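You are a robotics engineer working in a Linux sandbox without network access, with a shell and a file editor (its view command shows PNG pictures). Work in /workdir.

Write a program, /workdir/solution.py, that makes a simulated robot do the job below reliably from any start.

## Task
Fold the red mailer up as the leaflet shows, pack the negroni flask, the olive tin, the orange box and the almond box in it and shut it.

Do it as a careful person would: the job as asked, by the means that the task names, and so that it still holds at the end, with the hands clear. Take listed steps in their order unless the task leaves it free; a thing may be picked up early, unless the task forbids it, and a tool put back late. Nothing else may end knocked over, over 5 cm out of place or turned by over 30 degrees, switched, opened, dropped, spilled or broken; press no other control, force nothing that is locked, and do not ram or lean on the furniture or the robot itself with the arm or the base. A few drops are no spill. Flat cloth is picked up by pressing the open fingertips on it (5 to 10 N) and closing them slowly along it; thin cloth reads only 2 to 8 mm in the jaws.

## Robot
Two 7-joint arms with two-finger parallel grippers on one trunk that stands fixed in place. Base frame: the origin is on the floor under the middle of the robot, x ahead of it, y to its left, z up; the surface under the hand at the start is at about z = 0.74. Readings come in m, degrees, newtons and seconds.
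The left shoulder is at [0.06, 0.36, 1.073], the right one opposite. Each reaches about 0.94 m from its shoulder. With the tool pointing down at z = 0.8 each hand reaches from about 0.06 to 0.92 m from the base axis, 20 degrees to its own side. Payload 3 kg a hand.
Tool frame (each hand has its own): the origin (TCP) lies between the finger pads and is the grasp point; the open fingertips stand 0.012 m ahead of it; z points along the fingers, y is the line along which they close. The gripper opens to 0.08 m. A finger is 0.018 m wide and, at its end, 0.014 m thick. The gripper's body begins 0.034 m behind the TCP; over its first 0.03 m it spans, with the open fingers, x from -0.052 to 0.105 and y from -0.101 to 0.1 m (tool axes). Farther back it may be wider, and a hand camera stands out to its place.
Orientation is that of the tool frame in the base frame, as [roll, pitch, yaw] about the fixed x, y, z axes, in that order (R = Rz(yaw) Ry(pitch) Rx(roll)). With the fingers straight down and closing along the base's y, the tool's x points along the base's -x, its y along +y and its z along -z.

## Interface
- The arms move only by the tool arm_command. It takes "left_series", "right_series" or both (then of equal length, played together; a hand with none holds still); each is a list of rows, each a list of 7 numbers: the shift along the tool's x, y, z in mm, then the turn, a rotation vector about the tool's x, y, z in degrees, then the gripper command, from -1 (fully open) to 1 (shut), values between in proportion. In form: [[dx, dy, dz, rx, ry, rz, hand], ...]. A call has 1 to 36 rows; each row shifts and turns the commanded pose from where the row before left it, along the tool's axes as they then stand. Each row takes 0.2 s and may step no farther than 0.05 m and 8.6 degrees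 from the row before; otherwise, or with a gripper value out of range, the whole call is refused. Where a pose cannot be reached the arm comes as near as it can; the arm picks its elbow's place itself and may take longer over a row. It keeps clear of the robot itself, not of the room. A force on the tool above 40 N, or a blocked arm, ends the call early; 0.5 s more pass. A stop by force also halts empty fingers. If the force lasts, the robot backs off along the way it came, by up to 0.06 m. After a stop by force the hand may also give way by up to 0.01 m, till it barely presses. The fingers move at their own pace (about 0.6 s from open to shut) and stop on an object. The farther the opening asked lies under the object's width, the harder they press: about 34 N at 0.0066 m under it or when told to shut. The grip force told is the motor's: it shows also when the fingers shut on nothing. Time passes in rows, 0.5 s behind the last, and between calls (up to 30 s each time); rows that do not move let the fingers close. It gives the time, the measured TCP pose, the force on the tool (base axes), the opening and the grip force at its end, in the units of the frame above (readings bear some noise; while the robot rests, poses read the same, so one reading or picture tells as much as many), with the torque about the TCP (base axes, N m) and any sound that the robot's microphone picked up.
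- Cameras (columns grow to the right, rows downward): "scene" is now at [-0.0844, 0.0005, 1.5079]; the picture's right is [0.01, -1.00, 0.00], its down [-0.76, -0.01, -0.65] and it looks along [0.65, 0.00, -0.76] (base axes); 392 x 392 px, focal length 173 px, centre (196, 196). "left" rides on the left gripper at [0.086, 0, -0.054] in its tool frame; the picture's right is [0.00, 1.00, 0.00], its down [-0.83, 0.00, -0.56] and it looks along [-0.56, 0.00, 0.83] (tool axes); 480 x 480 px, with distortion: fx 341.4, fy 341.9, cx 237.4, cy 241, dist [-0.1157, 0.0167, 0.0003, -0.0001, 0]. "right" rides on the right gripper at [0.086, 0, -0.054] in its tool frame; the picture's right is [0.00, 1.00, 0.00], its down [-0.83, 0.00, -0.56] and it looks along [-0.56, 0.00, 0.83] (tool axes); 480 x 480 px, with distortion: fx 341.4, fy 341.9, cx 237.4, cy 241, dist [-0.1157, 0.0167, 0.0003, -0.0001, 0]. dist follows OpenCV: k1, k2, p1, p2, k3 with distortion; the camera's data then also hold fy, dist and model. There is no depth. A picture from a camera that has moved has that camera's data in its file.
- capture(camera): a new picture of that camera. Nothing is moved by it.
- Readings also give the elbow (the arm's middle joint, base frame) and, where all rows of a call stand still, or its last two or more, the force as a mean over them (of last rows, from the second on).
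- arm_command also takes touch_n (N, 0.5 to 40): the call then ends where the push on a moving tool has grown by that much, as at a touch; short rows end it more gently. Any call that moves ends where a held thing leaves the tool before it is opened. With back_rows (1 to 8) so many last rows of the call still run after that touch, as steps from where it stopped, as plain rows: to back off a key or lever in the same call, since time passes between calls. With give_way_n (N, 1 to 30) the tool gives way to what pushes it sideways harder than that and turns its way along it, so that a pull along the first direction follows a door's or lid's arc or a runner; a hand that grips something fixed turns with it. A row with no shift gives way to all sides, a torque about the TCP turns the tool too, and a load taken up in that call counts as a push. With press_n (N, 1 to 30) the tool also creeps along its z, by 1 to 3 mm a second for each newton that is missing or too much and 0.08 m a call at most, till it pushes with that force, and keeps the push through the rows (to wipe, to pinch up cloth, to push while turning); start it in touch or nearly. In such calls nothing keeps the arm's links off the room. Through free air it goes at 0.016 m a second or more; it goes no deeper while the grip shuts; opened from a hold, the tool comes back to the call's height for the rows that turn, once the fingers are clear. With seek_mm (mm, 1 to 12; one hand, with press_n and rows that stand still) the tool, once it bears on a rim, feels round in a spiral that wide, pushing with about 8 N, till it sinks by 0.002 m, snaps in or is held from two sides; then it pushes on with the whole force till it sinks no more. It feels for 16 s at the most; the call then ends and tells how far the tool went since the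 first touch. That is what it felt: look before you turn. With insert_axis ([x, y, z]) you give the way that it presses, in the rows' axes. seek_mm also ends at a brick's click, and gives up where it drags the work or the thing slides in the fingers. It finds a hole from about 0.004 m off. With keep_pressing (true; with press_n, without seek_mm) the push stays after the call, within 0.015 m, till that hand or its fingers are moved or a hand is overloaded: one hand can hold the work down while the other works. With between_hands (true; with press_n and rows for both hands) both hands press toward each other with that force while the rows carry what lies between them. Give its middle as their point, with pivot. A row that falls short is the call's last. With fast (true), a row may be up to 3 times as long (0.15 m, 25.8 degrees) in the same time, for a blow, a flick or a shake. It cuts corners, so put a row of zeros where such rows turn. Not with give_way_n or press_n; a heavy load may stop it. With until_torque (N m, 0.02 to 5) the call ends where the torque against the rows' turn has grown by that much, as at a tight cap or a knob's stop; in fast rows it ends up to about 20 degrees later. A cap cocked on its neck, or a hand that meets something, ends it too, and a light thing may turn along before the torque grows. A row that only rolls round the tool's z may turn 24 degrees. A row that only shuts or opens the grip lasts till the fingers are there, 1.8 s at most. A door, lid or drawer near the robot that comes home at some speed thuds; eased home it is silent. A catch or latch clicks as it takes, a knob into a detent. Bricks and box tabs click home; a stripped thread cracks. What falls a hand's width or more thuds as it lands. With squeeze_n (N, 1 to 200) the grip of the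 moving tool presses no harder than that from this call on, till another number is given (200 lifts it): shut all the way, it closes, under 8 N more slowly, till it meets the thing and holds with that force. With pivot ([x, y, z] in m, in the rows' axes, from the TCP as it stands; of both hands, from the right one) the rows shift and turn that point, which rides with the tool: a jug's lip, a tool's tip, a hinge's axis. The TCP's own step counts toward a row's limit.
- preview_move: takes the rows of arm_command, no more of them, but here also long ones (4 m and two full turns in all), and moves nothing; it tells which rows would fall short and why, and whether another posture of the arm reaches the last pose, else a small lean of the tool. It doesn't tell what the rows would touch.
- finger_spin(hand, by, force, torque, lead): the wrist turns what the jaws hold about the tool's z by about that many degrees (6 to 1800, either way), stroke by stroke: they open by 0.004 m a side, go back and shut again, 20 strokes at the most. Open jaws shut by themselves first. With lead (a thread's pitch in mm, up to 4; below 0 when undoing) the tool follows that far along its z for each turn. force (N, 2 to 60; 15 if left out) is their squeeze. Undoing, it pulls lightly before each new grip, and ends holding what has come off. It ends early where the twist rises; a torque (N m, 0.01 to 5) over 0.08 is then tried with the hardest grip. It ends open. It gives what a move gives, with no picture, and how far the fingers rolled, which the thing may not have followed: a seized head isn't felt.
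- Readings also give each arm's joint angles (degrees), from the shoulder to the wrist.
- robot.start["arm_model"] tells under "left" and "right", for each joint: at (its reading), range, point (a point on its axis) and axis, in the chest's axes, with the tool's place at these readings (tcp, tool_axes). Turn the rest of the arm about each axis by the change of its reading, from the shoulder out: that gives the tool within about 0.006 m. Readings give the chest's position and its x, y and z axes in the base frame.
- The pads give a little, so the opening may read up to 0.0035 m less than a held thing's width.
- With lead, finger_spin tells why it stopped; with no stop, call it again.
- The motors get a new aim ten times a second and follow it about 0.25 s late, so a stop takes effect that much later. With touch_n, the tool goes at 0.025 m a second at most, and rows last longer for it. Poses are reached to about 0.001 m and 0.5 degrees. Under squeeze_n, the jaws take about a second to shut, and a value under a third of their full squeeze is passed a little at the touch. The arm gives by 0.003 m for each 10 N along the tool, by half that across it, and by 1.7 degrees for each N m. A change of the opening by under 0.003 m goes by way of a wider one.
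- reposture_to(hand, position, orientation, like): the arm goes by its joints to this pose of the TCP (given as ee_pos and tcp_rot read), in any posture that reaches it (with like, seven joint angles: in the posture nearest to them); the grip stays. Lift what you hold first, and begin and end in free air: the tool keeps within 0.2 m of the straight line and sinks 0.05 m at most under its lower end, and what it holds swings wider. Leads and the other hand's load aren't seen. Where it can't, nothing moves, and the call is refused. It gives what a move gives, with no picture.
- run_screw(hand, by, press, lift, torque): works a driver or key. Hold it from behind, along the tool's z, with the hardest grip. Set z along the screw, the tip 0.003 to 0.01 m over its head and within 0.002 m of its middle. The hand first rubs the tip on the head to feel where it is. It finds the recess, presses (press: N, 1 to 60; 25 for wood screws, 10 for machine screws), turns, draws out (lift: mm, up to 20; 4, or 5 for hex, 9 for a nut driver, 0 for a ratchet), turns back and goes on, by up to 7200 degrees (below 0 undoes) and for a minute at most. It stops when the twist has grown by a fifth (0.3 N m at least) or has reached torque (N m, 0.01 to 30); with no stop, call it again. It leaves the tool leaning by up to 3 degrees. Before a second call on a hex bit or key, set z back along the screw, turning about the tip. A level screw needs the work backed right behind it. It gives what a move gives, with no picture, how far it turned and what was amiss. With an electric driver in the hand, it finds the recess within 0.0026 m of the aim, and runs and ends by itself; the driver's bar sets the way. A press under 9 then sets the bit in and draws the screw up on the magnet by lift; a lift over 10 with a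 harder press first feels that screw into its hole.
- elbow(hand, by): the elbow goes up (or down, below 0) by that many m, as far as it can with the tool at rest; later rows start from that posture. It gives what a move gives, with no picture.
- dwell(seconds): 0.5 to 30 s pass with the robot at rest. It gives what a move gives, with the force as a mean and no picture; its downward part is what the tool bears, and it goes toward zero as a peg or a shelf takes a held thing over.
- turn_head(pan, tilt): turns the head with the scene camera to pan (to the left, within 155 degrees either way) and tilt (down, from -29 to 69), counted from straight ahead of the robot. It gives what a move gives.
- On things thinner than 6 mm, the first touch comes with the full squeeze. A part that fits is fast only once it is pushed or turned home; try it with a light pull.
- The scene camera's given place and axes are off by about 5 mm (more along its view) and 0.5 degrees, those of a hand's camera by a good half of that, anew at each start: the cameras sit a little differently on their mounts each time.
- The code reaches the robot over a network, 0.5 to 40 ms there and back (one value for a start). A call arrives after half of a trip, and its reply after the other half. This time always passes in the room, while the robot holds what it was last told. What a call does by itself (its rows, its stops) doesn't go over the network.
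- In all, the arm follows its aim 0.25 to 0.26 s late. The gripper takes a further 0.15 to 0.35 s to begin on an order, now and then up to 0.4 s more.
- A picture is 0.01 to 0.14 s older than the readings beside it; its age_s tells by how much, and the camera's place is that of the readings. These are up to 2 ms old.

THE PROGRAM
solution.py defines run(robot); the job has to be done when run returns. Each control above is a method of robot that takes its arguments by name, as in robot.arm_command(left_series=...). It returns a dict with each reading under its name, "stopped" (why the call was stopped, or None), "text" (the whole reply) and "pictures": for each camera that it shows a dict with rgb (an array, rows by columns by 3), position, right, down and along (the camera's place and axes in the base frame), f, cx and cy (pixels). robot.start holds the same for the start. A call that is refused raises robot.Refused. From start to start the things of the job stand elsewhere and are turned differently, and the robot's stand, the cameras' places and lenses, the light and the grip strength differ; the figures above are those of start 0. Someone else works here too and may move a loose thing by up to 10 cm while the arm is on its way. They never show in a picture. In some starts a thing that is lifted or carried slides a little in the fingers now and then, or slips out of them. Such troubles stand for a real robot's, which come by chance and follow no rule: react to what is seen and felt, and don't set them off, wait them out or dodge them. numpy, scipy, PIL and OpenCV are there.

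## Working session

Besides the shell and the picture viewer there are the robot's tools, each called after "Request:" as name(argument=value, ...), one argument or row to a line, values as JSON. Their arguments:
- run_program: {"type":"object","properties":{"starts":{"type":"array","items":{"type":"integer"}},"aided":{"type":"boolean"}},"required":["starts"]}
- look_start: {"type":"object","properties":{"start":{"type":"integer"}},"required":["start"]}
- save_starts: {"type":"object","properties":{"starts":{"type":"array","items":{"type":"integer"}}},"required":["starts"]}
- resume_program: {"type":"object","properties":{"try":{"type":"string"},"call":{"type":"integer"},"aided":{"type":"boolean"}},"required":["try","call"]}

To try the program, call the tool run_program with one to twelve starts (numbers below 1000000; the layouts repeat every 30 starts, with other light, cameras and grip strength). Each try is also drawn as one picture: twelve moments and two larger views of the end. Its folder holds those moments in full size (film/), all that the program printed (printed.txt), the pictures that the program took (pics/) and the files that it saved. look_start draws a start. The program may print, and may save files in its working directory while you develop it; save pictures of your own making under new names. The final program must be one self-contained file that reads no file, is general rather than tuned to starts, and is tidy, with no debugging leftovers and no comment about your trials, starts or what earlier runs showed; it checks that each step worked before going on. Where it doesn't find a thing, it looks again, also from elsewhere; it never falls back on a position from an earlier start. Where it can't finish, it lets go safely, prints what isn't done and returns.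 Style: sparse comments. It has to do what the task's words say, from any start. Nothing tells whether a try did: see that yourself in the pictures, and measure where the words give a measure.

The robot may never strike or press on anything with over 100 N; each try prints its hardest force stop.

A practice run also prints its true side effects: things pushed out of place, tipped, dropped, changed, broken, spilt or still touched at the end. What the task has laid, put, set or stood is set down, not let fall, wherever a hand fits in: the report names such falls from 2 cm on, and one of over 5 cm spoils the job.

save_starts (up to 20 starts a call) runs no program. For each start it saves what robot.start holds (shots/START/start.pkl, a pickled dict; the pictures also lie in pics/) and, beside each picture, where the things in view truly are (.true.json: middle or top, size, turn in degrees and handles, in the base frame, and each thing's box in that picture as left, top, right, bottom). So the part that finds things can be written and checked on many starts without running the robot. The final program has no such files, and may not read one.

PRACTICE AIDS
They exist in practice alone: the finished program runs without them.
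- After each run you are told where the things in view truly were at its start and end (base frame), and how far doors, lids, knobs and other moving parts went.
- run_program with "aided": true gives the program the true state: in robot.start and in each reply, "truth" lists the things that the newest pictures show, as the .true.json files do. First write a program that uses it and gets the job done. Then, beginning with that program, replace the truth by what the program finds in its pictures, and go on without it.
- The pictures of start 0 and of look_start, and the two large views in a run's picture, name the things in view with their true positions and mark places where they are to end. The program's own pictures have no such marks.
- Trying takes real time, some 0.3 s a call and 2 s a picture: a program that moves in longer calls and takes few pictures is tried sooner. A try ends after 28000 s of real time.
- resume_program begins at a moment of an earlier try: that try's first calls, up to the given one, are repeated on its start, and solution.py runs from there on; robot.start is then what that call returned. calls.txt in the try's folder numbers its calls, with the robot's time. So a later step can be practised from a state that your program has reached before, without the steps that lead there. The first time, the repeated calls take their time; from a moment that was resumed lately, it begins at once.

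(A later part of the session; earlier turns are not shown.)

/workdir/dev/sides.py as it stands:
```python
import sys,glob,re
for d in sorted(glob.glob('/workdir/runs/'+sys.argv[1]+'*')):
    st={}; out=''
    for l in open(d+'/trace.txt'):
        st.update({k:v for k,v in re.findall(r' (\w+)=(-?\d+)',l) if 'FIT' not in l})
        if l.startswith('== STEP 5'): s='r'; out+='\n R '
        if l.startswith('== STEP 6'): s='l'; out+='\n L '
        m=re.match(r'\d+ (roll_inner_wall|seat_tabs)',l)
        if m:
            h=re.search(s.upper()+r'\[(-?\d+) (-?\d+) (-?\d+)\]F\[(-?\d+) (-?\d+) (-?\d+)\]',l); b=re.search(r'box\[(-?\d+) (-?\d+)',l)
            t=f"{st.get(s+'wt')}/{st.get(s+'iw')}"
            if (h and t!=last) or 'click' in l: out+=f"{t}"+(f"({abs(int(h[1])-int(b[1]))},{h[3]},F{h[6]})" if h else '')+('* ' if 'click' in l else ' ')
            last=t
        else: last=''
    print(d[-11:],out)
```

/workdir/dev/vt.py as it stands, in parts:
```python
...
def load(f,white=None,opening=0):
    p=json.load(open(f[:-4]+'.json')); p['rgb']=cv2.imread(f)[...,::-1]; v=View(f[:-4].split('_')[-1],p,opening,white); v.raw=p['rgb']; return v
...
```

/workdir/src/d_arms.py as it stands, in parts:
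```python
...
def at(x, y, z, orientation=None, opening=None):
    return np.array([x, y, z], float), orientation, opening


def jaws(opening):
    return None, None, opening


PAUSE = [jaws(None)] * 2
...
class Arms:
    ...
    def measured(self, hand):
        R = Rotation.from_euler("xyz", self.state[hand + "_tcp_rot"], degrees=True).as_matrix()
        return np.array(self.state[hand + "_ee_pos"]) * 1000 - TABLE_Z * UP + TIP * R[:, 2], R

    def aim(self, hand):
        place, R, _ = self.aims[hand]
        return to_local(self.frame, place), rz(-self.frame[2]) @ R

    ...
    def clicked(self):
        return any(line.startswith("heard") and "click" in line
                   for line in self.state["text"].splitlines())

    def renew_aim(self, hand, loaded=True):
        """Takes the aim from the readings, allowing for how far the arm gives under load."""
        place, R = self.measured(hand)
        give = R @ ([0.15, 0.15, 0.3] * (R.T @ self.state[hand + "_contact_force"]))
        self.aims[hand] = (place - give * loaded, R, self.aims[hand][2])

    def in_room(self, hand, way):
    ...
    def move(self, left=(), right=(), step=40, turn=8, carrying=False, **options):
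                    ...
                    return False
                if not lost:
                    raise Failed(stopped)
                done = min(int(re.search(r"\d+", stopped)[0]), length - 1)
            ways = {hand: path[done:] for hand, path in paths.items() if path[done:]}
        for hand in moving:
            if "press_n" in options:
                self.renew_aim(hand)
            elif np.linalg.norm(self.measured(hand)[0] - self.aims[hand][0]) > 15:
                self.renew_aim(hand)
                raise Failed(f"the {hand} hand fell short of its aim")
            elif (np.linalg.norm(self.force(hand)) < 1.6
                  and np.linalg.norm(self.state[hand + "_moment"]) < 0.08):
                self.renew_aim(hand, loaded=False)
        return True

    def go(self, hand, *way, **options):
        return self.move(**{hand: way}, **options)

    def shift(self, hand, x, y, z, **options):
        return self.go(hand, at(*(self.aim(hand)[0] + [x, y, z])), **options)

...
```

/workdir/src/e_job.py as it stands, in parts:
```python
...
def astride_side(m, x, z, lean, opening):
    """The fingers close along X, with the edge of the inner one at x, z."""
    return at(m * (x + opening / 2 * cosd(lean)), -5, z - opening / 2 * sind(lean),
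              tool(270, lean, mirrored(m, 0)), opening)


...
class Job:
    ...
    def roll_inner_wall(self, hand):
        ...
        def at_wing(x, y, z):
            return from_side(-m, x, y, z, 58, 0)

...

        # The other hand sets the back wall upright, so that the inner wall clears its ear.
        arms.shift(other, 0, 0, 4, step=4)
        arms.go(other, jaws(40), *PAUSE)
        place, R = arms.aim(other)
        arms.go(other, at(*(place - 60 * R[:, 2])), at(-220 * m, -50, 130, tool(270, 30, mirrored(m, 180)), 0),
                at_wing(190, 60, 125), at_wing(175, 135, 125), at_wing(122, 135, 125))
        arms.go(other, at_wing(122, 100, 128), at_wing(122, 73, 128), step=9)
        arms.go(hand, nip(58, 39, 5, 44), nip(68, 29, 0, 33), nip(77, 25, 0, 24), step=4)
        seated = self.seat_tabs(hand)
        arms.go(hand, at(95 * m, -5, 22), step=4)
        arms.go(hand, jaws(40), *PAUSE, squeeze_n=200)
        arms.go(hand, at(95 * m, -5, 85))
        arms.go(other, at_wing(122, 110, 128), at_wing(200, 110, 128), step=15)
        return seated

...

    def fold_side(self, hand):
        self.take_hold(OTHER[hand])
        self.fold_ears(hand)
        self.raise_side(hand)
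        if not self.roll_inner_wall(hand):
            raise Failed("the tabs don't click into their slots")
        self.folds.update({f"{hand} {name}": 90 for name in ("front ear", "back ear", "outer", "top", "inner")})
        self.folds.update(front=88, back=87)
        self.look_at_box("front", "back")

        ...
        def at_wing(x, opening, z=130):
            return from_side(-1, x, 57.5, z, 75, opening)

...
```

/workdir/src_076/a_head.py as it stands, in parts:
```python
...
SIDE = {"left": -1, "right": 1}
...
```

```bash
cd /workdir && ls runs | tail -8; python3 dev/sides.py 083; for d in runs/083*; do echo $d; grep -n "FAILED\|DONE" $d/trace.txt; done
```

```text
082_start26
082_start8
083_start1
083_start2
083_start22
083_start26
083_start4
083_start7
/083_start1 
 R 63/13(93,68,F9) 60/29(97,66,F4) 46/63(81,49,F4) 73/87(90,25,F2) 68/112(96,24,F2) 80/99(95,17,F24)* 
 L 74/10(94,65,F4) 81/10(94,64,F2) 96/10(79,47,F2) 99/60(89,25,F3) 73/107(95,26,F10) 81/100(95,25,F7)* 
/083_start2 
 R 66/14(92,67,F9) 66/24(97,65,F3) 55/53(80,49,F4) 75/85(89,25,F2) 69/111(95,23,F5) 79/100(95,17,F24) 88/92(94,16,F25)* 
 L 78/9(94,64,F4) 82/9(94,63,F2) 95/13(79,47,F3) 98/62(89,24,F4) 81/85(90,24,F8) 73/107(94,20,F0) 90/90(95,16,F29)* 
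083_start22 
 R 66/12(92,67,F6) 66/24(95,66,F3) 55/52(79,50,F2) 82/78(89,26,F1) 69/111(95,24,F6) 77/92(91,17,F27) 69/111(95,21,F0) 69/104(93,18,F33) 
083_start26 
 R 67/16(92,66,F8) 67/22(94,65,F4) 60/47(79,49,F4) 67/92(88,24,F1) 67/112(95,24,F2) 70/106(93,18,F25) 70/111(95,22,F0) 70/107(94,18,F32) 
/083_start4 
 R 67/12(92,67,F8) 67/23(94,66,F3) 55/52(78,49,F3) 70/89(88,25,F1) 70/111(95,24,F4) 68/111(94,23,F0) 71/104(93,18,F34) 
/083_start7 
 R 67/15(92,67,F6) 67/19(93,66,F2) 62/44(79,49,F3) 76/84(89,26,F0) 68/112(95,25,F5) 77/103(96,17,F23) 85/95(94,16,F22)* 
 L 73/9(91,66,F5) 80/9(92,64,F2) 94/9(77,48,F2) 97/60(89,26,F3) 71/109(95,25,F7) 80/100(95,24,F5)* 
runs/083_start1
352:== DONE call 364 real 990s robot 631s
runs/083_start2
369:== DONE call 384 real 1048s robot 685s
runs/083_start22
209:== FAILED the right hand fell short of its aim
runs/083_start26
186:== FAILED the right hand fell short of its aim
runs/083_start4
178:== FAILED the right hand fell short of its aim
runs/083_start7
368:== DONE call 384 real 1063s robot 674s
```

```bash
cd /workdir && for s in 26 4 22 2; do echo "#### $s"; awk '/== STEP 5/{p=1} /== STEP 6/{p=0} p' runs/083_start$s/trace.txt | awk '/raise_side/{q=1} q' | cut -c1-190 | head -32; done
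```

```text
#### 26
170 raise_side:1123 L[-65 -65 47]F[0 -1 0]w3 R[245 0 15]F[0 0 0]w0 box[1 -3 19]+1t9 bw=76 fw=75 
171 raise_side:1125 R[204 0 12]F[0 1 0]w0 box[0 -2 19]+1t9 low=3 
172 raise_side:1126 L[-63 -64 26]F[0 -2 8]w3 box[0 -1 1]+1t0 fw=84 lbe=-10 riw=5 row=10 rwt=6 
173 raise_side:1127 L[-64 -64 26]F[-1 -2 8]w3 R[160 -10 74]F[1 0 0]w0 box[0 -2 4]-0t4 fw=88 rbe=77 rfe=85 row=54 
174 raise_side:1128 L[-64 -61 26]F[-1 -3 7]w3 box[1 -2 1]-0t1 fw=91 rfe=88 
175 raise_side:1129 L[-64 -61 26]F[-1 -1 7]w3 R[110 -10 92]F[1 1 0]w0 box[0 -1 1]+1t0 rbe=89 row=87 
176 roll_inner_wall:1145 L[-64 -61 26]F[-1 -2 8]w3 R[92 -8 66]F[2 1 8]w0 box[0 -1 0]+1t0 rbe=100 riw=16 row=90 rwt=67 
177 roll_inner_wall:1146 L[-65 -60 26]F[-3 0 8]w3 R[92 -5 65]F[2 1 4]w53 box[-2 1 0]+2t0 rfe=94 riw=22 
178 roll_inner_wall:1147 L[-65 -60 26]F[-2 1 5]w3 R[77 -4 49]F[1 1 4]w50 box[-2 1 0]+2t0 rfe=90 riw=47 rwt=60 
179 roll_inner_wall:1150 L[-64 -61 26]F[0 1 -2]w3 R[77 -5 49]F[1 -1 4]w50 box[-2 1 1]+2t0 
180 roll_inner_wall:1151 L[-63 -61 27]F[0 -1 0]w40 box[-1 0 0]+2t0 fw=82 rbe=97 
181 roll_inner_wall:1153 L[-124 135 125]F[0 0 0]w0 box[-1 0 0]+2t0 rbe=93 rwt=63 
182 roll_inner_wall:1155 L[-121 73 128]F[-1 1 0]w0 box[-1 -1 0]+2t0 bw=90 llw=2 rbe=89 
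183 roll_inner_wall:1156 R[89 -6 24]F[0 0 1]w25 box[1 1 0]+1t0 riw=92 rwt=67 
184 seat_tabs:1170 R[95 -4 24]F[0 0 2]w9 box[0 3 1]-0t0 riw=112 
185 seat_tabs:1170 R[95 -4 24]F[-1 0 2]w9 box[0 3 0]-0t0 
186 seat_tabs:1170 R[95 -3 18]F[3 -5 22]w9 box[-1 3 1]-0t0 
187 seat_tabs:1170 R[94 -3 18]F[3 -5 25]w13 box[1 3 0]-0t0 riw=106 rwt=70 
188 seat_tabs:1173 R[95 -5 22]F[0 0 -1]w12 box[2 1 3]-0t1 
189 seat_tabs:1170 R[95 -5 22]F[0 0 0]w9 box[0 2 4]-0t0 riw=111 
190 seat_tabs:1170 R[95 -5 22]F[0 1 -1]w10 box[0 2 4]-0t0 
191 seat_tabs:1170 R[95 -3 18]F[5 -10 30]w9 box[0 2 1]-0t0 
192 seat_tabs:1170 R[94 -2 18]F[5 -7 32]w12 box[0 3 0]+1t0 riw=107 
== FAILED the right hand fell short of its aim
196 let_go:1313 L[671 111 129]F[1 0 0]w20 R[593 -103 18]F[-7 -4 32]w12 box[599 -9 0]-90t0 llw=8 l=5 
197 let_go:1315 L[672 188 175]F[1 1 0]w20 R[593 -103 18]F[-7 -4 30]w13 box[599 -8 0]-90t0 llw=1 l=1 
198 let_go:1313 R[593 -102 19]F[0 1 2]w33 box[600 -9 0]-90t0 riw=98 rwt=64 
199 let_go:1315 R[593 -102 18]F[-1 0 3]w33 box[600 -16 0]-90t0 riw=88 rwt=66 
#### 4
162 raise_side:1123 L[-67 -66 46]F[0 0 0]w3 R[246 1 12]F[-1 0 0]w0 box[0 -3 20]+1t9 bw=75 fw=75 low=2 
163 raise_side:1125 R[204 0 12]F[1 1 0]w0 box[-1 -3 20]+1t9 
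164 raise_side:1126 L[-63 -64 25]F[0 -1 5]w3 box[1 -2 1]+1t0 fw=84 riw=5 row=11 rwt=6 
165 raise_side:1127 L[-63 -65 25]F[-2 -1 5]w3 R[159 -11 74]F[0 1 0]w0 box[1 -4 5]-0t4 fw=89 rbe=77 rfe=86 row=55 
166 raise_side:1128 L[-63 -62 25]F[-1 -2 7]w3 box[1 -4 3]-0t2 fw=92 
167 raise_side:1129 L[-63 -62 25]F[0 -2 6]w3 R[110 -9 92]F[1 1 0]w0 box[1 -3 1]+1t1 rbe=89 rfe=89 row=87 
168 roll_inner_wall:1145 L[-64 -62 25]F[-1 -1 7]w3 R[92 -8 67]F[1 0 8]w0 box[0 -2 0]+1t0 rbe=101 riw=12 row=90 rwt=67 
169 roll_inner_wall:1146 L[-65 -61 25]F[-2 1 5]w3 R[92 -4 66]F[2 -1 3]w54 box[-2 0 0]+2t0 fw=90 rfe=92 riw=23 
170 roll_inner_wall:1147 L[-64 -61 25]F[-2 0 6]w3 R[77 -5 49]F[0 1 3]w51 box[-1 0 0]+2t0 riw=52 rwt=55 
171 roll_inner_wall:1150 L[-64 -62 26]F[-1 1 -1]w3 R[77 -5 49]F[1 0 3]w51 box[-1 -1 1]+2t0 
172 roll_inner_wall:1151 L[-64 -62 28]F[1 0 0]w40 box[-1 -1 0]+2t0 fw=83 rbe=98 rfe=90 
173 roll_inner_wall:1153 L[-123 137 125]F[-1 0 1]w0 box[-1 -1 0]+2t0 lbe=-9 rbe=89 riw=48 row=86 rwt=62 
174 roll_inner_wall:1155 L[-121 71 128]F[-1 1 0]w0 box[-1 -1 0]+2t0 bw=91 
175 roll_inner_wall:1156 R[88 -5 25]F[-1 0 1]w24 box[0 0 0]+1t0 riw=89 rwt=70 
176 seat_tabs:1170 R[95 -4 24]F[1 -2 4]w9 box[0 1 1]+1t0 llw=3 riw=111 row=90 
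177 seat_tabs:1170 R[95 -4 24]F[0 0 5]w9 box[0 1 1]+1t0 
178 seat_tabs:1170 R[95 -3 18]F[4 -8 26]w9 box[0 1 1]+1t0 
179 seat_tabs:1170 R[94 -2 18]F[4 -3 24]w11 box[-1 2 0]-0t0 
180 seat_tabs:1173 R[95 -4 23]F[1 0 0]w10 box[1 1 3]-0t1 rwt=68 
181 seat_tabs:1170 R[95 -5 22]F[1 0 0]w9 box[0 0 3]-0t0 
182 seat_tabs:1170 R[95 -5 22]F[0 -1 1]w9 box[0 0 3]-0t1 
183 seat_tabs:1170 R[94 -3 18]F[4 -10 32]w9 box[-2 1 1]-0t0 
184 seat_tabs:1170 R[93 -2 18]F[3 -7 34]w13 box[0 1 0]+1t0 riw=104 rwt=71 
== FAILED the right hand fell short of its aim
188 let_go:1313 L[669 112 129]F[1 1 0]w20 R[593 -102 18]F[-4 0 33]w14 box[597 -9 0]-90t0 llw=8 l=5 
189 let_go:1315 L[669 188 176]F[0 -1 0]w20 R[593 -102 18]F[-4 -2 34]w14 box[598 -9 0]-90t0 llw=1 l=1 
190 let_go:1313 R[593 -102 19]F[0 2 2]w33 box[598 -9 0]-90t0 riw=99 rwt=64 
191 let_go:1315 R[594 -102 19]F[-1 -1 3]w33 box[598 -18 0]-89t0 riw=88 
#### 22
195 raise_side:1123 L[-66 -65 48]F[0 -1 0]w2 R[245 1 14]F[0 0 0]w0 box[0 -3 20]+0t9 bw=74 fw=75 
196 raise_side:1125 R[204 0 13]F[0 1 -1]w0 box[-1 -2 20]+0t9 low=3 
197 raise_side:1126 L[-64 -64 27]F[-1 -3 10]w2 box[-1 -2 1]+0t0 fw=84 lbe=-9 riw=5 row=10 rwt=6 
198 raise_side:1127 L[-64 -64 27]F[-1 -4 9]w3 R[159 -11 75]F[1 1 0]w0 box[0 -3 4]+0t3 fw=88 rbe=76 rfe=85 row=55 
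199 raise_side:1128 L[-64 -61 27]F[-1 -2 7]w3 box[0 -3 2]+0t2 fw=92 rfe=88 
200 raise_side:1129 L[-64 -61 27]F[1 -3 7]w3 R[111 -10 91]F[1 1 -1]w0 box[0 -2 1]+0t0 rbe=88 row=86 
201 roll_inner_wall:1145 L[-64 -61 27]F[1 -1 7]w3 R[91 -9 67]F[2 1 6]w0 box[-1 -1 0]+0t0 rbe=101 riw=12 row=90 rwt=66 
202 roll_inner_wall:1146 L[-65 -60 27]F[-2 0 6]w3 R[92 -4 66]F[2 0 3]w54 box[-3 1 0]+1t0 rfe=92 riw=24 
203 roll_inner_wall:1147 L[-65 -60 27]F[-1 1 5]w3 R[77 -5 50]F[0 -1 2]w50 box[-2 1 0]+1t0 rbe=98 riw=52 rwt=55 
204 roll_inner_wall:1150 L[-64 -61 27]F[1 2 -1]w3 R[77 -5 49]F[0 -1 3]w50 box[-2 0 1]+1t0 
205 roll_inner_wall:1151 L[-64 -61 28]F[-1 1 0]w40 box[-2 0 0]+2t0 fw=84 
206 roll_inner_wall:1153 L[-122 136 124]F[-1 0 -1]w0 box[-2 0 0]+2t0 rbe=92 rfe=89 rwt=59 
207 roll_inner_wall:1155 L[-122 73 129]F[1 0 0]w0 box[-2 0 0]+2t0 bw=91 row=88 
208 roll_inner_wall:1156 R[89 -5 26]F[-1 0 1]w24 box[0 1 0]+1t0 riw=78 rwt=82 
209 seat_tabs:1170 R[94 -4 24]F[0 1 6]w9 box[-1 4 1]+0t1 llw=3 riw=111 rwt=69 
210 seat_tabs:1170 R[94 -4 24]F[0 1 6]w9 box[-1 4 1]+0t0 
211 seat_tabs:1170 R[94 -4 18]F[5 -8 30]w9 box[-1 3 1]+0t0 
212 seat_tabs:1170 R[94 -3 17]F[4 -6 27]w18 box[3 3 0]+0t0 riw=92 rwt=77 
213 seat_tabs:1173 R[95 -5 21]F[0 1 0]w9 box[0 3 2]+0t0 riw=111 rwt=69 
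214 seat_tabs:1170 R[95 -5 22]F[0 0 -1]w9 box[0 3 2]+0t0 
215 seat_tabs:1170 R[95 -5 22]F[0 0 0]w9 box[0 3 2]+0t0 
216 seat_tabs:1170 R[94 -3 18]F[6 -9 32]w9 box[0 3 1]+0t0 
217 seat_tabs:1170 R[94 -2 18]F[6 -7 33]w14 box[1 4 0]+0t0 riw=104 
== FAILED the right hand fell short of its aim
221 let_go:1313 L[668 114 128]F[3 0 1]w20 R[593 -102 18]F[-6 -6 34]w14 box[600 -9 1]-90t0 llw=9 l=6 
222 let_go:1315 L[669 188 175]F[-1 1 1]w20 R[594 -102 18]F[-5 -4 34]w14 box[600 -9 0]-90t0 llw=0 l=1 
223 let_go:1313 R[594 -101 18]F[-1 0 2]w34 box[601 -8 0]-90t0 riw=95 
224 let_go:1315 R[595 -101 18]F[1 0 3]w34 box[601 -13 0]-90t0 riw=86 
#### 2
186 raise_side:1123 L[-64 -64 48]F[0 0 0]w3 R[244 0 15]F[0 0 0]w0 box[1 -2 20]+0t9 bw=76 fw=74 
187 raise_side:1125 R[205 -1 14]F[1 0 0]w0 box[1 -2 20]+0t10 
188 raise_side:1126 L[-63 -63 26]F[-1 0 4]w3 box[-1 0 1]+0t0 fw=84 riw=5 row=11 rwt=6 
189 raise_side:1127 L[-63 -63 26]F[-1 -1 4]w3 R[159 -9 72]F[2 1 0]w0 box[0 -2 3]-1t3 fw=87 rbe=76 rfe=85 row=54 
190 raise_side:1128 L[-62 -60 26]F[0 -1 4]w3 box[1 -2 1]-1t1 fw=91 rfe=88 
191 raise_side:1129 L[-62 -60 26]F[-1 -1 4]w3 R[109 -10 92]F[1 0 0]w0 box[0 -1 1]+0t1 rbe=89 row=87 
192 roll_inner_wall:1145 L[-62 -60 26]F[0 -1 6]w3 R[92 -9 67]F[1 -3 9]w0 box[0 -1 0]+0t0 rbe=101 riw=14 row=90 rwt=66 
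193 roll_inner_wall:1146 L[-64 -59 26]F[-5 1 5]w3 R[93 -4 65]F[1 0 3]w54 box[-4 2 0]+1t0 rfe=95 riw=24 
194 roll_inner_wall:1147 L[-64 -60 26]F[-3 -1 6]w3 R[77 -5 49]F[0 0 4]w50 box[-3 1 0]+1t0 rfe=90 riw=53 rwt=55 
195 roll_inner_wall:1150 L[-63 -60 27]F[-2 1 -2]w3 R[78 -5 49]F[1 0 4]w50 box[-2 1 1]+1t0 
196 roll_inner_wall:1151 L[-62 -60 28]F[0 -1 -1]w40 box[-2 1 0]+1t0 fw=83 rbe=94 riw=50 rwt=60 
197 roll_inner_wall:1153 L[-123 136 125]F[0 0 0]w0 box[-1 0 0]+1t0 rbe=89 row=86 
198 roll_inner_wall:1155 L[-121 73 130]F[0 0 0]w0 box[-1 0 0]+1t0 bw=90 llw=2 rwt=63 
199 roll_inner_wall:1156 R[90 -4 25]F[-1 0 2]w24 box[1 2 0]+1t0 riw=85 rwt=75 
200 seat_tabs:1170 R[95 -5 23]F[0 0 5]w9 box[0 2 1]+0t0 riw=111 row=90 rwt=69 
201 seat_tabs:1170 R[96 -5 23]F[-1 1 5]w9 box[0 2 1]+0t0 
202 seat_tabs:1170 R[96 -3 17]F[4 -4 24]w10 box[1 3 1]+0t0 riw=100 rwt=79 
203 seat_tabs:1170 R[95 -3 16]F[3 -3 25]w12 box[1 3 0]+0t0 riw=92 rwt=88 heard: click, click 
204 roll_inner_wall:1158 R[96 -5 21]F[0 0 0]w12 box[1 2 0]+0t0 
205 roll_inner_wall:1159 R[96 -5 21]F[0 0 0]w40 box[1 2 0]+0t0 
206 roll_inner_wall:1160 R[94 -6 85]F[-1 1 -1]w40 box[1 2 0]+0t0 
207 roll_inner_wall:1161 L[-201 110 126]F[0 1 1]w0 box[1 2 0]+0t0 
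208 look_at_box:1191 L[-217 -21 160]F[0 0 1]w0 box[1 2 0]+0t0 
209 look_at_box:1192 L[-136 -66 213]F[-1 -1 -1]w0 R[135 -63 217]F[0 0 0]w0 box[1 2 0]+0t0 
 FIT 211 q=0.73 err[1.4 -0.3]-0.3 {'front': 94, 'back': 93} 
```

```bash
cd /workdir && cp -r src src_083 && python3 - <<'E'
import re
p='src/e_job.py'; s=open(p).read()
old=s[s.index("        arms.go(hand, nip(58, 39, 5, 44), nip(68, 29, 0, 33)"):s.index("    def fold_side(self, hand):")]
new='''        arms.go(hand, nip(58, 39, 5, 44), step=4)
        seated = any(self.seat_tabs(hand, z) for z in (6, 4, 3))
        arms.go(hand, at(*arms.aim(hand)[0][:2], 22), step=4)
        arms.go(hand, jaws(40), *PAUSE, squeeze_n=200)
        arms.shift(hand, 0, 0, 63)
        arms.go(other, at_wing(122, 110, 128), at_wing(200, 110, 128), step=15)
        return seated

    def seat_tabs(self, hand, z):
        """Squeezes the double wall and presses it down till its tabs click into the base."""
        arms, m = self.arms, SIDE[hand]

        def nip(x, z):
            return astride_side(m, x, z, 0, 102 - x)

        # The gripper's body first flattens the wall's top, while the tabs still clear the base.
        arms.go(hand, nip(62, 24), step=4)
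        arms.go(hand, nip(62, z - 1), *PAUSE, step=2)
        arms.go(hand, nip(62, 24), nip(77, 25), step=4)
        for way, squeeze in (([at(95 * m, -5, 22, None, 0), *PAUSE * 3], 200), (PAUSE * 2, 5),
                             ([at(95 * m, -5, z), *PAUSE], 5), ([jaws(12), *PAUSE * 2], 5)):
            arms.go(hand, *way, step=2, squeeze_n=squeeze)
            if arms.clicked():
                return True
        arms.go(hand, at(95 * m, -5, 24, None, 25), *PAUSE, nip(77, 24), jaws(40), *PAUSE, step=4, squeeze_n=200)
        return False

'''
s=s.replace(old,new); open(p,'w').write(s)
p='src/d_arms.py'; s=open(p).read()
s=s.replace('''    def renew_aim(self, hand, loaded=True):
        """Takes the aim from the readings, allowing for how far the arm gives under load."""
        place, R = self.measured(hand)
        give = R @ ([0.15, 0.15, 0.3] * (R.T @ self.state[hand + "_contact_force"]))
        self.aims[hand] = (place - give * loaded, R, self.aims[hand][2])
''','''    def unloaded(self, hand):
        """The measured pose, less how far the arm gives under its load."""
        place, R = self.measured(hand)
        return place - R @ ([0.15, 0.15, 0.3] * (R.T @ self.state[hand + "_contact_force"])), R

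    def renew_aim(self, hand, loaded=True):
        self.aims[hand] = (*(self.unloaded(hand) if loaded else self.measured(hand)), self.aims[hand][2])
''')
s=s.replace("elif np.linalg.norm(self.measured(hand)[0] - self.aims[hand][0]) > 15:","elif np.linalg.norm(self.unloaded(hand)[0] - self.aims[hand][0]) > 15:")
open(p,'w').write(s)
E
dev/b 6 && nproc
```

```text
2
```

Request:
run_program(
  starts=[116,124,112,125,126,129],
  aided=true,
)

```text
start 116: the program ran to its end; ended at 353 s after 207 calls; force stops 1, the hardest at 43 N; side effects: none; picture: runs/084_start116/film.png
truly, at the start (base frame, m): red mailer middle [0.697, -0.198, 0.741], turned 81.0 degrees; negroni flask middle [0.844, 0.192, 0.749], turned -172.0 degrees; red mailer inside top [0.693, -0.197, 0.743], turned 81.0 degrees; olive tin middle [0.609, 0.154, 0.749], turned -106.0 degrees; orange box middle [0.611, -0.526, 0.749], turned 22.0 degrees; almond box middle [0.534, -0.394, 0.75], turned -119.0 degrees; red mailer left lid wing middle [0.505, -0.277, 0.741], turned to 0.0 degrees (shut 90.0, open 0.0); red mailer left back ear middle [0.592, -0.304, 0.741], turned to 0.0 degrees (shut 90.0, open 0.0); red mailer right lid wing middle [0.539, -0.063, 0.741], turned to 0.0 degrees (shut 90.0, open 0.0); red mailer lid middle [0.523, -0.17, 0.741], turned to -0.0 degrees (shut 90.0, open 0.0); red mailer left inner wall middle [0.666, -0.389, 0.741], turned to 0.0 degrees (shut 90.0, open 0.0); red mailer left wall top middle [0.671, -0.357, 0.741], turned to 0.0 degrees (shut 90.0, open 0.0); red mailer tuck flap middle [0.441, -0.157, 0.741], turned to -0.0 degrees (shut 90.0, open 0.0); red mailer left outer wall middle [0.677, -0.324, 0.741], turned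 to -0.0 degrees (shut 90.0, open 0.0); red mailer right back ear middle [0.63, -0.065, 0.741], turned to 0.0 degrees (shut 90.0, open 0.0); red mailer back wall middle [0.609, -0.184, 0.741], turned to -0.0 degrees (shut 90.0, open 0.0)
truly, at the end (base frame, m): red mailer middle [0.596, 0.001, 0.741], turned -88.0 degrees; negroni flask middle [0.553, 0.452, 0.749], turned -180.0 degrees; red mailer inside top [0.6, 0.001, 0.743], turned -88.0 degrees; olive tin middle [0.683, 0.451, 0.749], turned 0.0 degrees; orange box middle [0.611, -0.526, 0.749], turned 22.0 degrees; almond box middle [0.783, -0.455, 0.75], turned 180.0 degrees; red mailer right wall top middle [0.599, -0.094, 0.801], turned to 87.7 degrees (shut 90.0, open 0.0); red mailer right lid wing middle [0.654, -0.106, 0.859], turned to 0.3 degrees (shut 90.0, open 0.0); red mailer right inner wall middle [0.599, -0.09, 0.772], turned to 91.6 degrees (shut 90.0, open 0.0); red mailer right outer wall middle [0.599, -0.098, 0.771], turned to 89.5 degrees (shut 90.0, open 0.0); red mailer right front ear middle [0.563, -0.095, 0.772], turned to 89.5 degrees (shut 90.0, open 0.0); red mailer lid middle [0.651, 0.002, 0.858], turned to 1.5 degrees (shut 90.0, open 0.0); red mailer left lid wing middle [0.647, 0.111, 0.859], turned to 1.5 degrees (shut 90.0, open 0.0); red mailer tuck flap middle [0.646, 0.002, 0.941], turned to 0.8 degrees (shut 90.0, open 0.0); red mailer front wall middle [0.534, -0.001, 0.771], turned to 84.2 degrees (shut 90.0, open 0.0); red mailer back wall middle [0.654, 0.003, 0.771], turned to 91.3 degrees (shut 90.0, open 0.0)
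truly, parts that move: red mailer left lid wing turns from 90 (shut) to 0 (open) degrees: 0 at the start, -8.1 to 5.3 on the way, 1.5 at the end; red mailer left back ear turns from 90 (shut) to 0 (open) degrees: 0 at the start, -30.5 to 0.2 on the way, -9.2 at the end; red mailer right lid wing turns from 90 (shut) to 0 (open) degrees: 0 at the start, 0 to 0.3 on the way, 0.3 at the end; red mailer lid turns from 90 (shut) to 0 (open) degrees: -0 at the start, -1.8 to 12.9 on the way, 1.5 at the end; red mailer left inner wall turns from 90 (shut) to 0 (open) degrees: 0 at the start, 0 to 0.7 on the way, 0.7 at the end; red mailer left wall top turns from 90 (shut) to 0 (open) degrees: 0 at the start, -0.1 to 2.3 on the way, 1 at the end; red mailer tuck flap turns from 90 (shut) to 0 (open) degrees: -0 at the start, -0 to 3.5 on the way, 0.8 at the end; red mailer left outer wall turns from 90 (shut) to 0 (open) degrees: -0 at the start, -1 to 2.6 on the way, 0.6 at the end
FAILED fold the right side stopped in row 9 (right hand): the force on the tool passed its limit at 43 N (the readings are from after the stop); the commanded pose is now the measured one

start 124: the program ran to its end; ended at 460 s after 271 calls; force stops 0; side effects: none; picture: runs/084_start124/film.png
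truly, at the start (base frame, m): red mailer middle [0.663, 0.06, 0.741], turned 74.0 degrees; negroni flask middle [0.753, 0.317, 0.749], turned 24.0 degrees; red mailer inside top [0.659, 0.061, 0.743], turned 74.0 degrees; olive tin middle [0.753, 0.451, 0.749], turned -129.0 degrees; orange box middle [0.559, -0.325, 0.749], turned 124.0 degrees; almond box middle [0.688, -0.201, 0.75], turned -81.0 degrees; red mailer right lid wing middle [0.523, 0.213, 0.741], turned to 0.0 degrees (shut 90.0, open 0.0); red mailer right back ear middle [0.612, 0.201, 0.741], turned to 0.0 degrees (shut 90.0, open 0.0); red mailer left inner wall middle [0.61, -0.125, 0.741], turned to 0.0 degrees (shut 90.0, open 0.0); red mailer left wall top middle [0.619, -0.094, 0.741], turned to 0.0 degrees (shut 90.0, open 0.0); red mailer right inner wall middle [0.716, 0.246, 0.741], turned to 0.0 degrees (shut 90.0, open 0.0); red mailer right wall top middle [0.707, 0.215, 0.741], turned to 0.0 degrees (shut 90.0, open 0.0); red mailer right outer wall middle [0.698, 0.183, 0.741], turned to -0.0 degrees (shut 90.0, open 0.0); red mailer left outer wall middle [0.628, -0.063, 0.741], turned to -0.0 degrees (shut 90.0, open 0.0); red mailer lid middle [0.494, 0.108, 0.741], turned to -0.0 degrees (shut 90.0, open 0.0); red mailer left back ear middle [0.546, -0.032, 0.741], turned to 0.0 degrees (shut 90.0, open 0.0)
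truly, at the end (base frame, m): red mailer middle [0.596, -0.01, 0.741], turned -89.0 degrees; negroni flask middle [0.536, 0.455, 0.749], turned -1.0 degrees; red mailer inside top [0.6, -0.01, 0.743], turned -89.0 degrees; olive tin middle [0.753, 0.451, 0.749], turned -129.0 degrees; orange box middle [0.533, -0.455, 0.749], turned -180.0 degrees; almond box middle [0.653, -0.455, 0.75], turned -180.0 degrees; red mailer right lid wing middle [0.66, -0.117, 0.859], turned to 1.2 degrees (shut 90.0, open 0.0); red mailer left lid wing middle [0.655, 0.1, 0.859], turned to 1.3 degrees (shut 90.0, open 0.0); red mailer right wall top middle [0.598, -0.105, 0.801], turned to 79.4 degrees (shut 90.0, open 0.0); red mailer left wall top middle [0.594, 0.085, 0.801], turned to 83.1 degrees (shut 90.0, open 0.0); red mailer tuck flap middle [0.659, -0.008, 0.941], turned to 0.7 degrees (shut 90.0, open 0.0); red mailer right front ear middle [0.565, -0.106, 0.77], turned to 89.5 degrees (shut 90.0, open 0.0); red mailer left front ear middle [0.56, 0.084, 0.77], turned to 89.5 degrees (shut 90.0, open 0.0); red mailer right outer wall middle [0.599, -0.109, 0.771], turned to 89.6 degrees (shut 90.0, open 0.0); red mailer right inner wall middle [0.598, -0.102, 0.773], turned to 99.8 degrees (shut 90.0, open 0.0); red mailer left outer wall middle [0.593, 0.088, 0.771], turned to 89.5 degrees (shut 90.0, open 0.0)
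truly, parts that move: red mailer right lid wing turns from 90 (shut) to 0 (open) degrees: 0 at the start, -0.2 to 4 on the way, 1.2 at the end; red mailer right back ear turns from 90 (shut) to 0 (open) degrees: 0 at the start, -29.7 to 140.7 on the way, 89.5 at the end; red mailer left inner wall turns from 90 (shut) to 0 (open) degrees: 0 at the start, -1.3 to 103.8 on the way, 96.2 at the end; red mailer left wall top turns from 90 (shut) to 0 (open) degrees: 0 at the start, -1.3 to 98.6 on the way, 83.1 at the end; red mailer right inner wall turns from 90 (shut) to 0 (open) degrees: 0 at the start, -0.9 to 111.1 on the way, 99.8 at the end; red mailer right wall top turns from 90 (shut) to 0 (open) degrees: 0 at the start, -1.1 to 80.9 on the way, 79.4 at the end; red mailer right outer wall turns from 90 (shut) to 0 (open) degrees: -0 at the start, -1.9 to 90.5 on the way, 89.6 at the end; red mailer left outer wall turns from 90 (shut) to 0 (open) degrees: -0 at the start, -1.3 to 90.4 on the way, 89.5 at the end

start 112: the program ran to its end; ended at 42 s after 34 calls; force stops 0; side effects: none; picture: runs/084_start112/film.png
truly, at the start (base frame, m): red mailer middle [0.557, -0.022, 0.741], turned -168.0 degrees; negroni flask middle [0.416, 0.326, 0.749], turned 128.0 degrees; red mailer inside top [0.558, -0.026, 0.743], turned -168.0 degrees; olive tin middle [0.64, 0.281, 0.749], turned -6.0 degrees; orange box middle [0.397, -0.212, 0.749], turned 54.0 degrees; almond box middle [0.386, -0.331, 0.75], turned 0.0 degrees; red mailer tuck flap middle [0.612, -0.275, 0.741], turned to -0.0 degrees (shut 90.0, open 0.0); red mailer lid middle [0.594, -0.194, 0.741], turned to -0.0 degrees (shut 90.0, open 0.0); red mailer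 right lid wing middle [0.488, -0.218, 0.741], turned to 0.0 degrees (shut 90.0, open 0.0); red mailer left lid wing middle [0.7, -0.172, 0.741], turned to 0.0 degrees (shut 90.0, open 0.0); red mailer left front ear middle [0.657, 0.089, 0.741], turned to -0.0 degrees (shut 90.0, open 0.0); red mailer back wall middle [0.576, -0.109, 0.741], turned to -0.0 degrees (shut 90.0, open 0.0); red mailer right back ear middle [0.457, -0.133, 0.741], turned to 0.0 degrees (shut 90.0, open 0.0); red mailer front wall middle [0.538, 0.064, 0.741], turned to 0.0 degrees (shut 90.0, open 0.0); red mailer left back ear middle [0.694, -0.082, 0.741], turned to 0.0 degrees (shut 90.0, open 0.0); red mailer left outer wall middle [0.682, 0.005, 0.741], turned to -0.0 degrees (shut 90.0, open 0.0)
truly, at the end (base frame, m): red mailer middle [0.557, -0.022, 0.741], turned -168.0 degrees; negroni flask middle [0.416, 0.326, 0.749], turned 128.0 degrees; red mailer inside top [0.558, -0.026, 0.743], turned -168.0 degrees; olive tin middle [0.64, 0.281, 0.749], turned -6.0 degrees; orange box middle [0.397, -0.212, 0.749], turned 54.0 degrees; almond box middle [0.386, -0.331, 0.75], turned 0.0 degrees; red mailer left front ear middle [0.657, 0.089, 0.741], turned to -0.0 degrees (shut 90.0, open 0.0); red mailer lid middle [0.594, -0.194, 0.741], turned to -0.0 degrees (shut 90.0, open 0.0); red mailer back wall middle [0.576, -0.109, 0.741], turned to -0.0 degrees (shut 90.0, open 0.0); red mailer left lid wing middle [0.7, -0.172, 0.741], turned to 0.0 degrees (shut 90.0, open 0.0); red mailer left back ear middle [0.694, -0.082, 0.741], turned to 0.0 degrees (shut 90.0, open 0.0); red mailer front wall middle [0.538, 0.064, 0.741], turned to 0.0 degrees (shut 90.0, open 0.0);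 red mailer tuck flap middle [0.612, -0.275, 0.741], turned to -0.0 degrees (shut 90.0, open 0.0)
truly, parts that move: red mailer tuck flap turns from 90 (shut) to 0 (open) degrees: -0 at the start, -0 to -0 on the way, -0 at the end; red mailer lid turns from 90 (shut) to 0 (open) degrees: -0 at the start, -0 to -0 on the way, -0 at the end; red mailer right lid wing turns from 90 (shut) to 0 (open) degrees: 0 at the start, 0 to 0 on the way, 0 at the end; red mailer left lid wing turns from 90 (shut) to 0 (open) degrees: 0 at the start, 0 to 0 on the way, 0 at the end; red mailer left front ear turns from 90 (shut) to 0 (open) degrees: -0 at the start, -0 to -0 on the way, -0 at the end; red mailer back wall turns from 90 (shut) to 0 (open) degrees: -0 at the start, -0 to -0 on the way, -0 at the end; red mailer right back ear turns from 90 (shut) to 0 (open) degrees: 0 at the start, 0 to 0 on the way, 0 at the end; red mailer front wall turns from 90 (shut) to 0 (open) degrees: 0 at the start, 0 to 0 on the way, 0 at the end
FAILED find the mailer and the things can't find the orange box

start 125: the program ran to its end; ended at 341 s after 206 calls; force stops 1, the hardest at 42 N; side effects: none; picture: runs/084_start125/film.png
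truly, at the start (base frame, m): red mailer middle [0.53, -0.036, 0.741], turned 153.0 degrees; negroni flask middle [0.469, 0.287, 0.749], turned 148.0 degrees; red mailer inside top [0.528, -0.039, 0.743], turned 153.0 degrees; olive tin middle [0.678, 0.28, 0.749], turned 39.0 degrees; orange box middle [0.753, -0.289, 0.749], turned 155.0 degrees; almond box middle [0.47, -0.42, 0.75], turned 77.0 degrees; red mailer left lid wing middle [0.546, -0.243, 0.741], turned to 0.0 degrees (shut 90.0, open 0.0); red mailer lid middle [0.45, -0.192, 0.741], turned to -0.0 degrees (shut 90.0, open 0.0); red mailer left back ear middle [0.598, -0.169, 0.741], turned to 0.0 degrees (shut 90.0, open 0.0); red mailer tuck flap middle [0.412, -0.266, 0.741], turned to -0.0 degrees (shut 90.0, open 0.0); red mailer back wall middle [0.49, -0.115, 0.741], turned to -0.0 degrees (shut 90.0, open 0.0); red mailer front wall middle [0.57, 0.043, 0.741], turned to 0.0 degrees (shut 90.0, open 0.0); red mailer right front ear middle [0.462, 0.097, 0.741], turned to -0.0 degrees (shut 90.0, open 0.0); red mailer right lid wing middle [0.353, -0.143, 0.741], turned to 0.0 degrees (shut 90.0, open 0.0); red mailer left outer wall middle [0.644, -0.094, 0.741], turned to -0.0 degrees (shut 90.0, open 0.0); red mailer left wall top middle [0.673, -0.109, 0.741], turned to 0.0 degrees (shut 90.0, open 0.0)
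truly, at the end (base frame, m): red mailer middle [0.593, -0.006, 0.741], turned -88.0 degrees; negroni flask middle [0.544, 0.455, 0.749], turned 180.0 degrees; red mailer inside top [0.597, -0.006, 0.743], turned -88.0 degrees; olive tin middle [0.672, 0.456, 0.749], turned 1.0 degrees; almond box middle [0.548, -0.455, 0.75], turned -1.0 degrees; red mailer right wall top middle [0.596, -0.101, 0.802], turned to 69.8 degrees (shut 90.0, open 0.0); red mailer right lid wing middle [0.651, -0.113, 0.859], turned to 0.1 degrees (shut 90.0, open 0.0); red mailer right inner wall middle [0.596, -0.096, 0.774], turned to 106.1 degrees (shut 90.0, open 0.0); red mailer right outer wall middle [0.596, -0.104, 0.771], turned to 89.6 degrees (shut 90.0, open 0.0); red mailer right front ear middle [0.56, -0.102, 0.773], turned to 89.5 degrees (shut 90.0, open 0.0); red mailer lid middle [0.648, -0.004, 0.858], turned to 1.5 degrees (shut 90.0, open 0.0); red mailer left lid wing middle [0.643, 0.105, 0.859], turned to 1.5 degrees (shut 90.0, open 0.0); red mailer tuck flap middle [0.643, -0.004, 0.941], turned to 0.7 degrees (shut 90.0, open 0.0); red mailer front wall middle [0.53, -0.008, 0.771], turned to 82.9 degrees (shut 90.0, open 0.0); red mailer back wall middle [0.651, -0.004, 0.771], turned to 91.4 degrees (shut 90.0, open 0.0); red mailer left back ear middle [0.652, 0.117, 0.77], turned to -10.0 degrees (shut 90.0, open 0.0)
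truly, parts that move: red mailer left lid wing turns from 90 (shut) to 0 (open) degrees: 0 at the start, 0 to 6.8 on the way, 1.5 at the end; red mailer lid turns from 90 (shut) to 0 (open) degrees: -0 at the start, -0 to 12.7 on the way, 1.5 at the end; red mailer left back ear turns from 90 (shut) to 0 (open) degrees: 0 at the start, -31.7 to 0.2 on the way, -10 at the end; red mailer tuck flap turns from 90 (shut) to 0 (open) degrees: -0 at the start, -0 to 3.4 on the way, 0.7 at the end; red mailer back wall turns from 90 (shut) to 0 (open) degrees: -0 at the start, -0.2 to 150.1 on the way, 91.4 at the end; red mailer front wall turns from 90 (shut) to 0 (open) degrees: 0 at the start, 0 to 146.5 on the way, 82.9 at the end; red mailer right front ear turns from 90 (shut) to 0 (open) degrees: -0 at the start, -27.9 to 151.9 on the way, 89.5 at the end; red mailer right lid wing turns from 90 (shut) to 0 (open) degrees: 0 at the start, 0 to 0.1 on the way, 0.1 at the end
FAILED fold the right side stopped in row 6 (right hand): the force on the tool passed its limit at 42 N (the readings are from after the stop); the commanded pose is now the measured one

start 126: the program ran to its end; ended at 335 s after 207 calls; force stops 1, the hardest at 40 N; side effects: none; picture: runs/084_start126/film.png
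truly, at the start (base frame, m): red mailer middle [0.598, -0.064, 0.741], turned -114.0 degrees; negroni flask middle [0.692, 0.31, 0.749], turned 144.0 degrees; red mailer inside top [0.602, -0.065, 0.743], turned -114.0 degrees; olive tin middle [0.812, 0.279, 0.749], turned -68.0 degrees; orange box middle [0.808, -0.352, 0.749], turned 170.0 degrees; almond box middle [0.588, -0.369, 0.75], turned 154.0 degrees; red mailer right inner wall middle [0.519, -0.24, 0.741], turned to 0.0 degrees (shut 90.0, open 0.0); red mailer right wall top middle [0.532, -0.21, 0.741], turned to 0.0 degrees (shut 90.0, open 0.0); red mailer right outer wall middle [0.546, -0.18, 0.741], turned to -0.0 degrees (shut 90.0, open 0.0); red mailer right front ear middle [0.469, -0.138, 0.741], turned to -0.0 degrees (shut 90.0, open 0.0); red mailer right back ear middle [0.628, -0.21, 0.741], turned to 0.0 degrees (shut 90.0, open 0.0); red mailer right lid wing middle [0.715, -0.235, 0.741], turned to 0.0 degrees (shut 90.0, open 0.0); red mailer front wall middle [0.518, -0.028, 0.741], turned to 0.0 degrees (shut 90.0, open 0.0); red mailer back wall middle [0.679, -0.1, 0.741], turned to -0.0 degrees (shut 90.0, open 0.0); red mailer lid middle [0.758, -0.135, 0.741], turned to -0.0 degrees (shut 90.0, open 0.0)
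truly, at the end (base frame, m): red mailer middle [0.6, 0.01, 0.741], turned -90.0 degrees; negroni flask middle [0.551, 0.455, 0.749], turned 179.0 degrees; red mailer inside top [0.604, 0.01, 0.743], turned -90.0 degrees; olive tin middle [0.68, 0.455, 0.749], turned 0.0 degrees; orange box middle [0.669, -0.454, 0.749], turned 180.0 degrees; almond box middle [0.558, -0.456, 0.75], turned 180.0 degrees; red mailer right inner wall middle [0.601, -0.098, 0.805], turned to 65.3 degrees (shut 90.0, open 0.0); red mailer right wall top middle [0.601, -0.125, 0.791], turned to 40.8 degrees (shut 90.0, open 0.0); red mailer right lid wing middle [0.671, -0.098, 0.859], turned to 0.2 degrees (shut 90.0, open 0.0); red mailer right front ear middle [0.562, -0.09, 0.774], turned to 78.8 degrees (shut 90.0, open 0.0); red mailer right outer wall middle [0.601, -0.107, 0.765], turned to 51.1 degrees (shut 90.0, open 0.0); red mailer left lid wing middle [0.669, 0.12, 0.859], turned to 1.5 degrees (shut 90.0, open 0.0); red mailer lid middle [0.67, 0.011, 0.857], turned to 1.2 degrees (shut 90.0, open 0.0); red mailer front wall middle [0.536, 0.01, 0.77], turned to 79.8 degrees (shut 90.0, open 0.0); red mailer back wall middle [0.662, 0.011, 0.771], turned to 83.8 degrees (shut 90.0, open 0.0); red mailer tuck flap middle [0.677, 0.011, 0.94], turned to 0.7 degrees (shut 90.0, open 0.0)
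truly, parts that move: red mailer right inner wall turns from 90 (shut) to 0 (open) degrees: 0 at the start, -0.6 to 112.1 on the way, 65.3 at the end; red mailer right wall top turns from 90 (shut) to 0 (open) degrees: 0 at the start, -0.8 to 71.7 on the way, 40.8 at the end; red mailer right outer wall turns from 90 (shut) to 0 (open) degrees: -0 at the start, -1.8 to 90.6 on the way, 51.1 at the end; red mailer right front ear turns from 90 (shut) to 0 (open) degrees: -0 at the start, -25.7 to 148.9 on the way, 78.8 at the end; red mailer right back ear turns from 90 (shut) to 0 (open) degrees: 0 at the start, -30.2 to 141.4 on the way, 89.5 at the end; red mailer right lid wing turns from 90 (shut) to 0 (open) degrees: 0 at the start, 0 to 0.2 on the way, 0.2 at the end; red mailer front wall turns from 90 (shut) to 0 (open) degrees: 0 at the start, 0 to 145.7 on the way, 79.8 at the end; red mailer back wall turns from 90 (shut) to 0 (open) degrees: -0 at the start, -0.2 to 149.7 on the way, 83.8 at the end
FAILED fold the right side stopped in row 7 (right hand): the force on the tool passed its limit at 40 N (the readings are from after the stop); the commanded pose is now the measured one

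start 129: the program ran to its end; ended at 170 s after 112 calls; force stops 0; side effects: none; picture: runs/084_start129/film.png
truly, at the start (base frame, m): red mailer middle [0.558, -0.069, 0.741], turned -113.0 degrees; negroni flask middle [0.62, 0.361, 0.749], turned 163.0 degrees; red mailer inside top [0.562, -0.071, 0.743], turned -113.0 degrees; olive tin middle [0.677, 0.204, 0.749], turned 125.0 degrees; orange box middle [0.712, -0.361, 0.749], turned -31.0 degrees; almond box middle [0.505, -0.383, 0.75], turned 136.0 degrees; red mailer right inner wall middle [0.482, -0.246, 0.741], turned to 0.0 degrees (shut 90.0, open 0.0); red mailer right back ear middle [0.59, -0.215, 0.741], turned to 0.0 degrees (shut 90.0, open 0.0); red mailer right wall top middle [0.494, -0.217, 0.741], turned to 0.0 degrees (shut 90.0, open 0.0); red mailer right outer wall middle [0.507, -0.187, 0.741], turned to -0.0 degrees (shut 90.0, open 0.0); red mailer right lid wing middle [0.677, -0.239, 0.741], turned to 0.0 degrees (shut 90.0, open 0.0); red mailer left inner wall middle [0.635, 0.108, 0.741], turned to 0.0 degrees (shut 90.0, open 0.0); red mailer left front ear middle [0.526, 0.077, 0.741], turned to -0.0 degrees (shut 90.0, open 0.0); red mailer left wall top middle [0.622, 0.079, 0.741], turned to 0.0 degrees (shut 90.0, open 0.0); red mailer left outer wall middle [0.609, 0.048, 0.741], turned to -0.0 degrees (shut 90.0, open 0.0); red mailer right front ear middle [0.43, -0.146, 0.741], turned to -0.0 degrees (shut 90.0, open 0.0)
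truly, at the end (base frame, m): red mailer middle [0.435, 0.008, 0.741], turned -174.0 degrees; negroni flask middle [0.54, 0.455, 0.749], turned 180.0 degrees; red mailer inside top [0.436, 0.004, 0.743], turned -174.0 degrees; olive tin middle [0.669, 0.456, 0.749], turned -180.0 degrees; orange box middle [0.666, -0.455, 0.749], turned 0.0 degrees; almond box middle [0.544, -0.456, 0.75], turned 180.0 degrees; red mailer back wall middle [0.444, -0.08, 0.742], turned to 0.0 degrees (shut 90.0, open 0.0); red mailer right front ear middle [0.308, 0.064, 0.768], turned to 0.0 degrees (shut 90.0, open 0.0); red mailer front wall middle [0.428, 0.077, 0.769], turned to 70.0 degrees (shut 90.0, open 0.0); red mailer lid middle [0.453, -0.167, 0.742], turned to -0.0 degrees (shut 90.0, open 0.0); red mailer left back ear middle [0.565, -0.067, 0.742], turned to 0.1 degrees (shut 90.0, open 0.0); red mailer right back ear middle [0.324, -0.091, 0.742], turned to 0.1 degrees (shut 90.0, open 0.0); red mailer left outer wall middle [0.563, 0.021, 0.742], turned to -0.0 degrees (shut 90.0, open 0.0); red mailer right outer wall middle [0.308, -0.005, 0.741], turned to -0.5 degrees (shut 90.0, open 0.0); red mailer left front ear middle [0.549, 0.088, 0.768], turned to 0.1 degrees (shut 90.0, open 0.0); red mailer left lid wing middle [0.561, -0.157, 0.742], turned to 0.1 degrees (shut 90.0, open 0.0)
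truly, parts that move: red mailer right inner wall turns from 90 (shut) to 0 (open) degrees: 0 at the start, 0 to 0 on the way, -0 at the end; red mailer right back ear turns from 90 (shut) to 0 (open) degrees: 0 at the start, 0 to 0.1 on the way, 0.1 at the end; red mailer right wall top turns from 90 (shut) to 0 (open) degrees: 0 at the start, 0 to 0.4 on the way, 0.4 at the end; red mailer right outer wall turns from 90 (shut) to 0 (open) degrees: -0 at the start, -0.6 to -0 on the way, -0.5 at the end; red mailer right lid wing turns from 90 (shut) to 0 (open) degrees: 0 at the start, 0 to 0.2 on the way, 0.2 at the end; red mailer left inner wall turns from 90 (shut) to 0 (open) degrees: 0 at the start, 0 to 0 on the way, -0 at the end; red mailer left front ear turns from 90 (shut) to 0 (open) degrees: -0 at the start, -0 to 0.1 on the way, 0.1 at the end; red mailer left wall top turns from 90 (shut) to 0 (open) degrees: 0 at the start, 0 to 0.4 on the way, 0.4 at the end
FAILED fold the front wall stopped in row 6 (left hand): the arm was blocked (hand on something outside); the commanded pose is now the measured one
```

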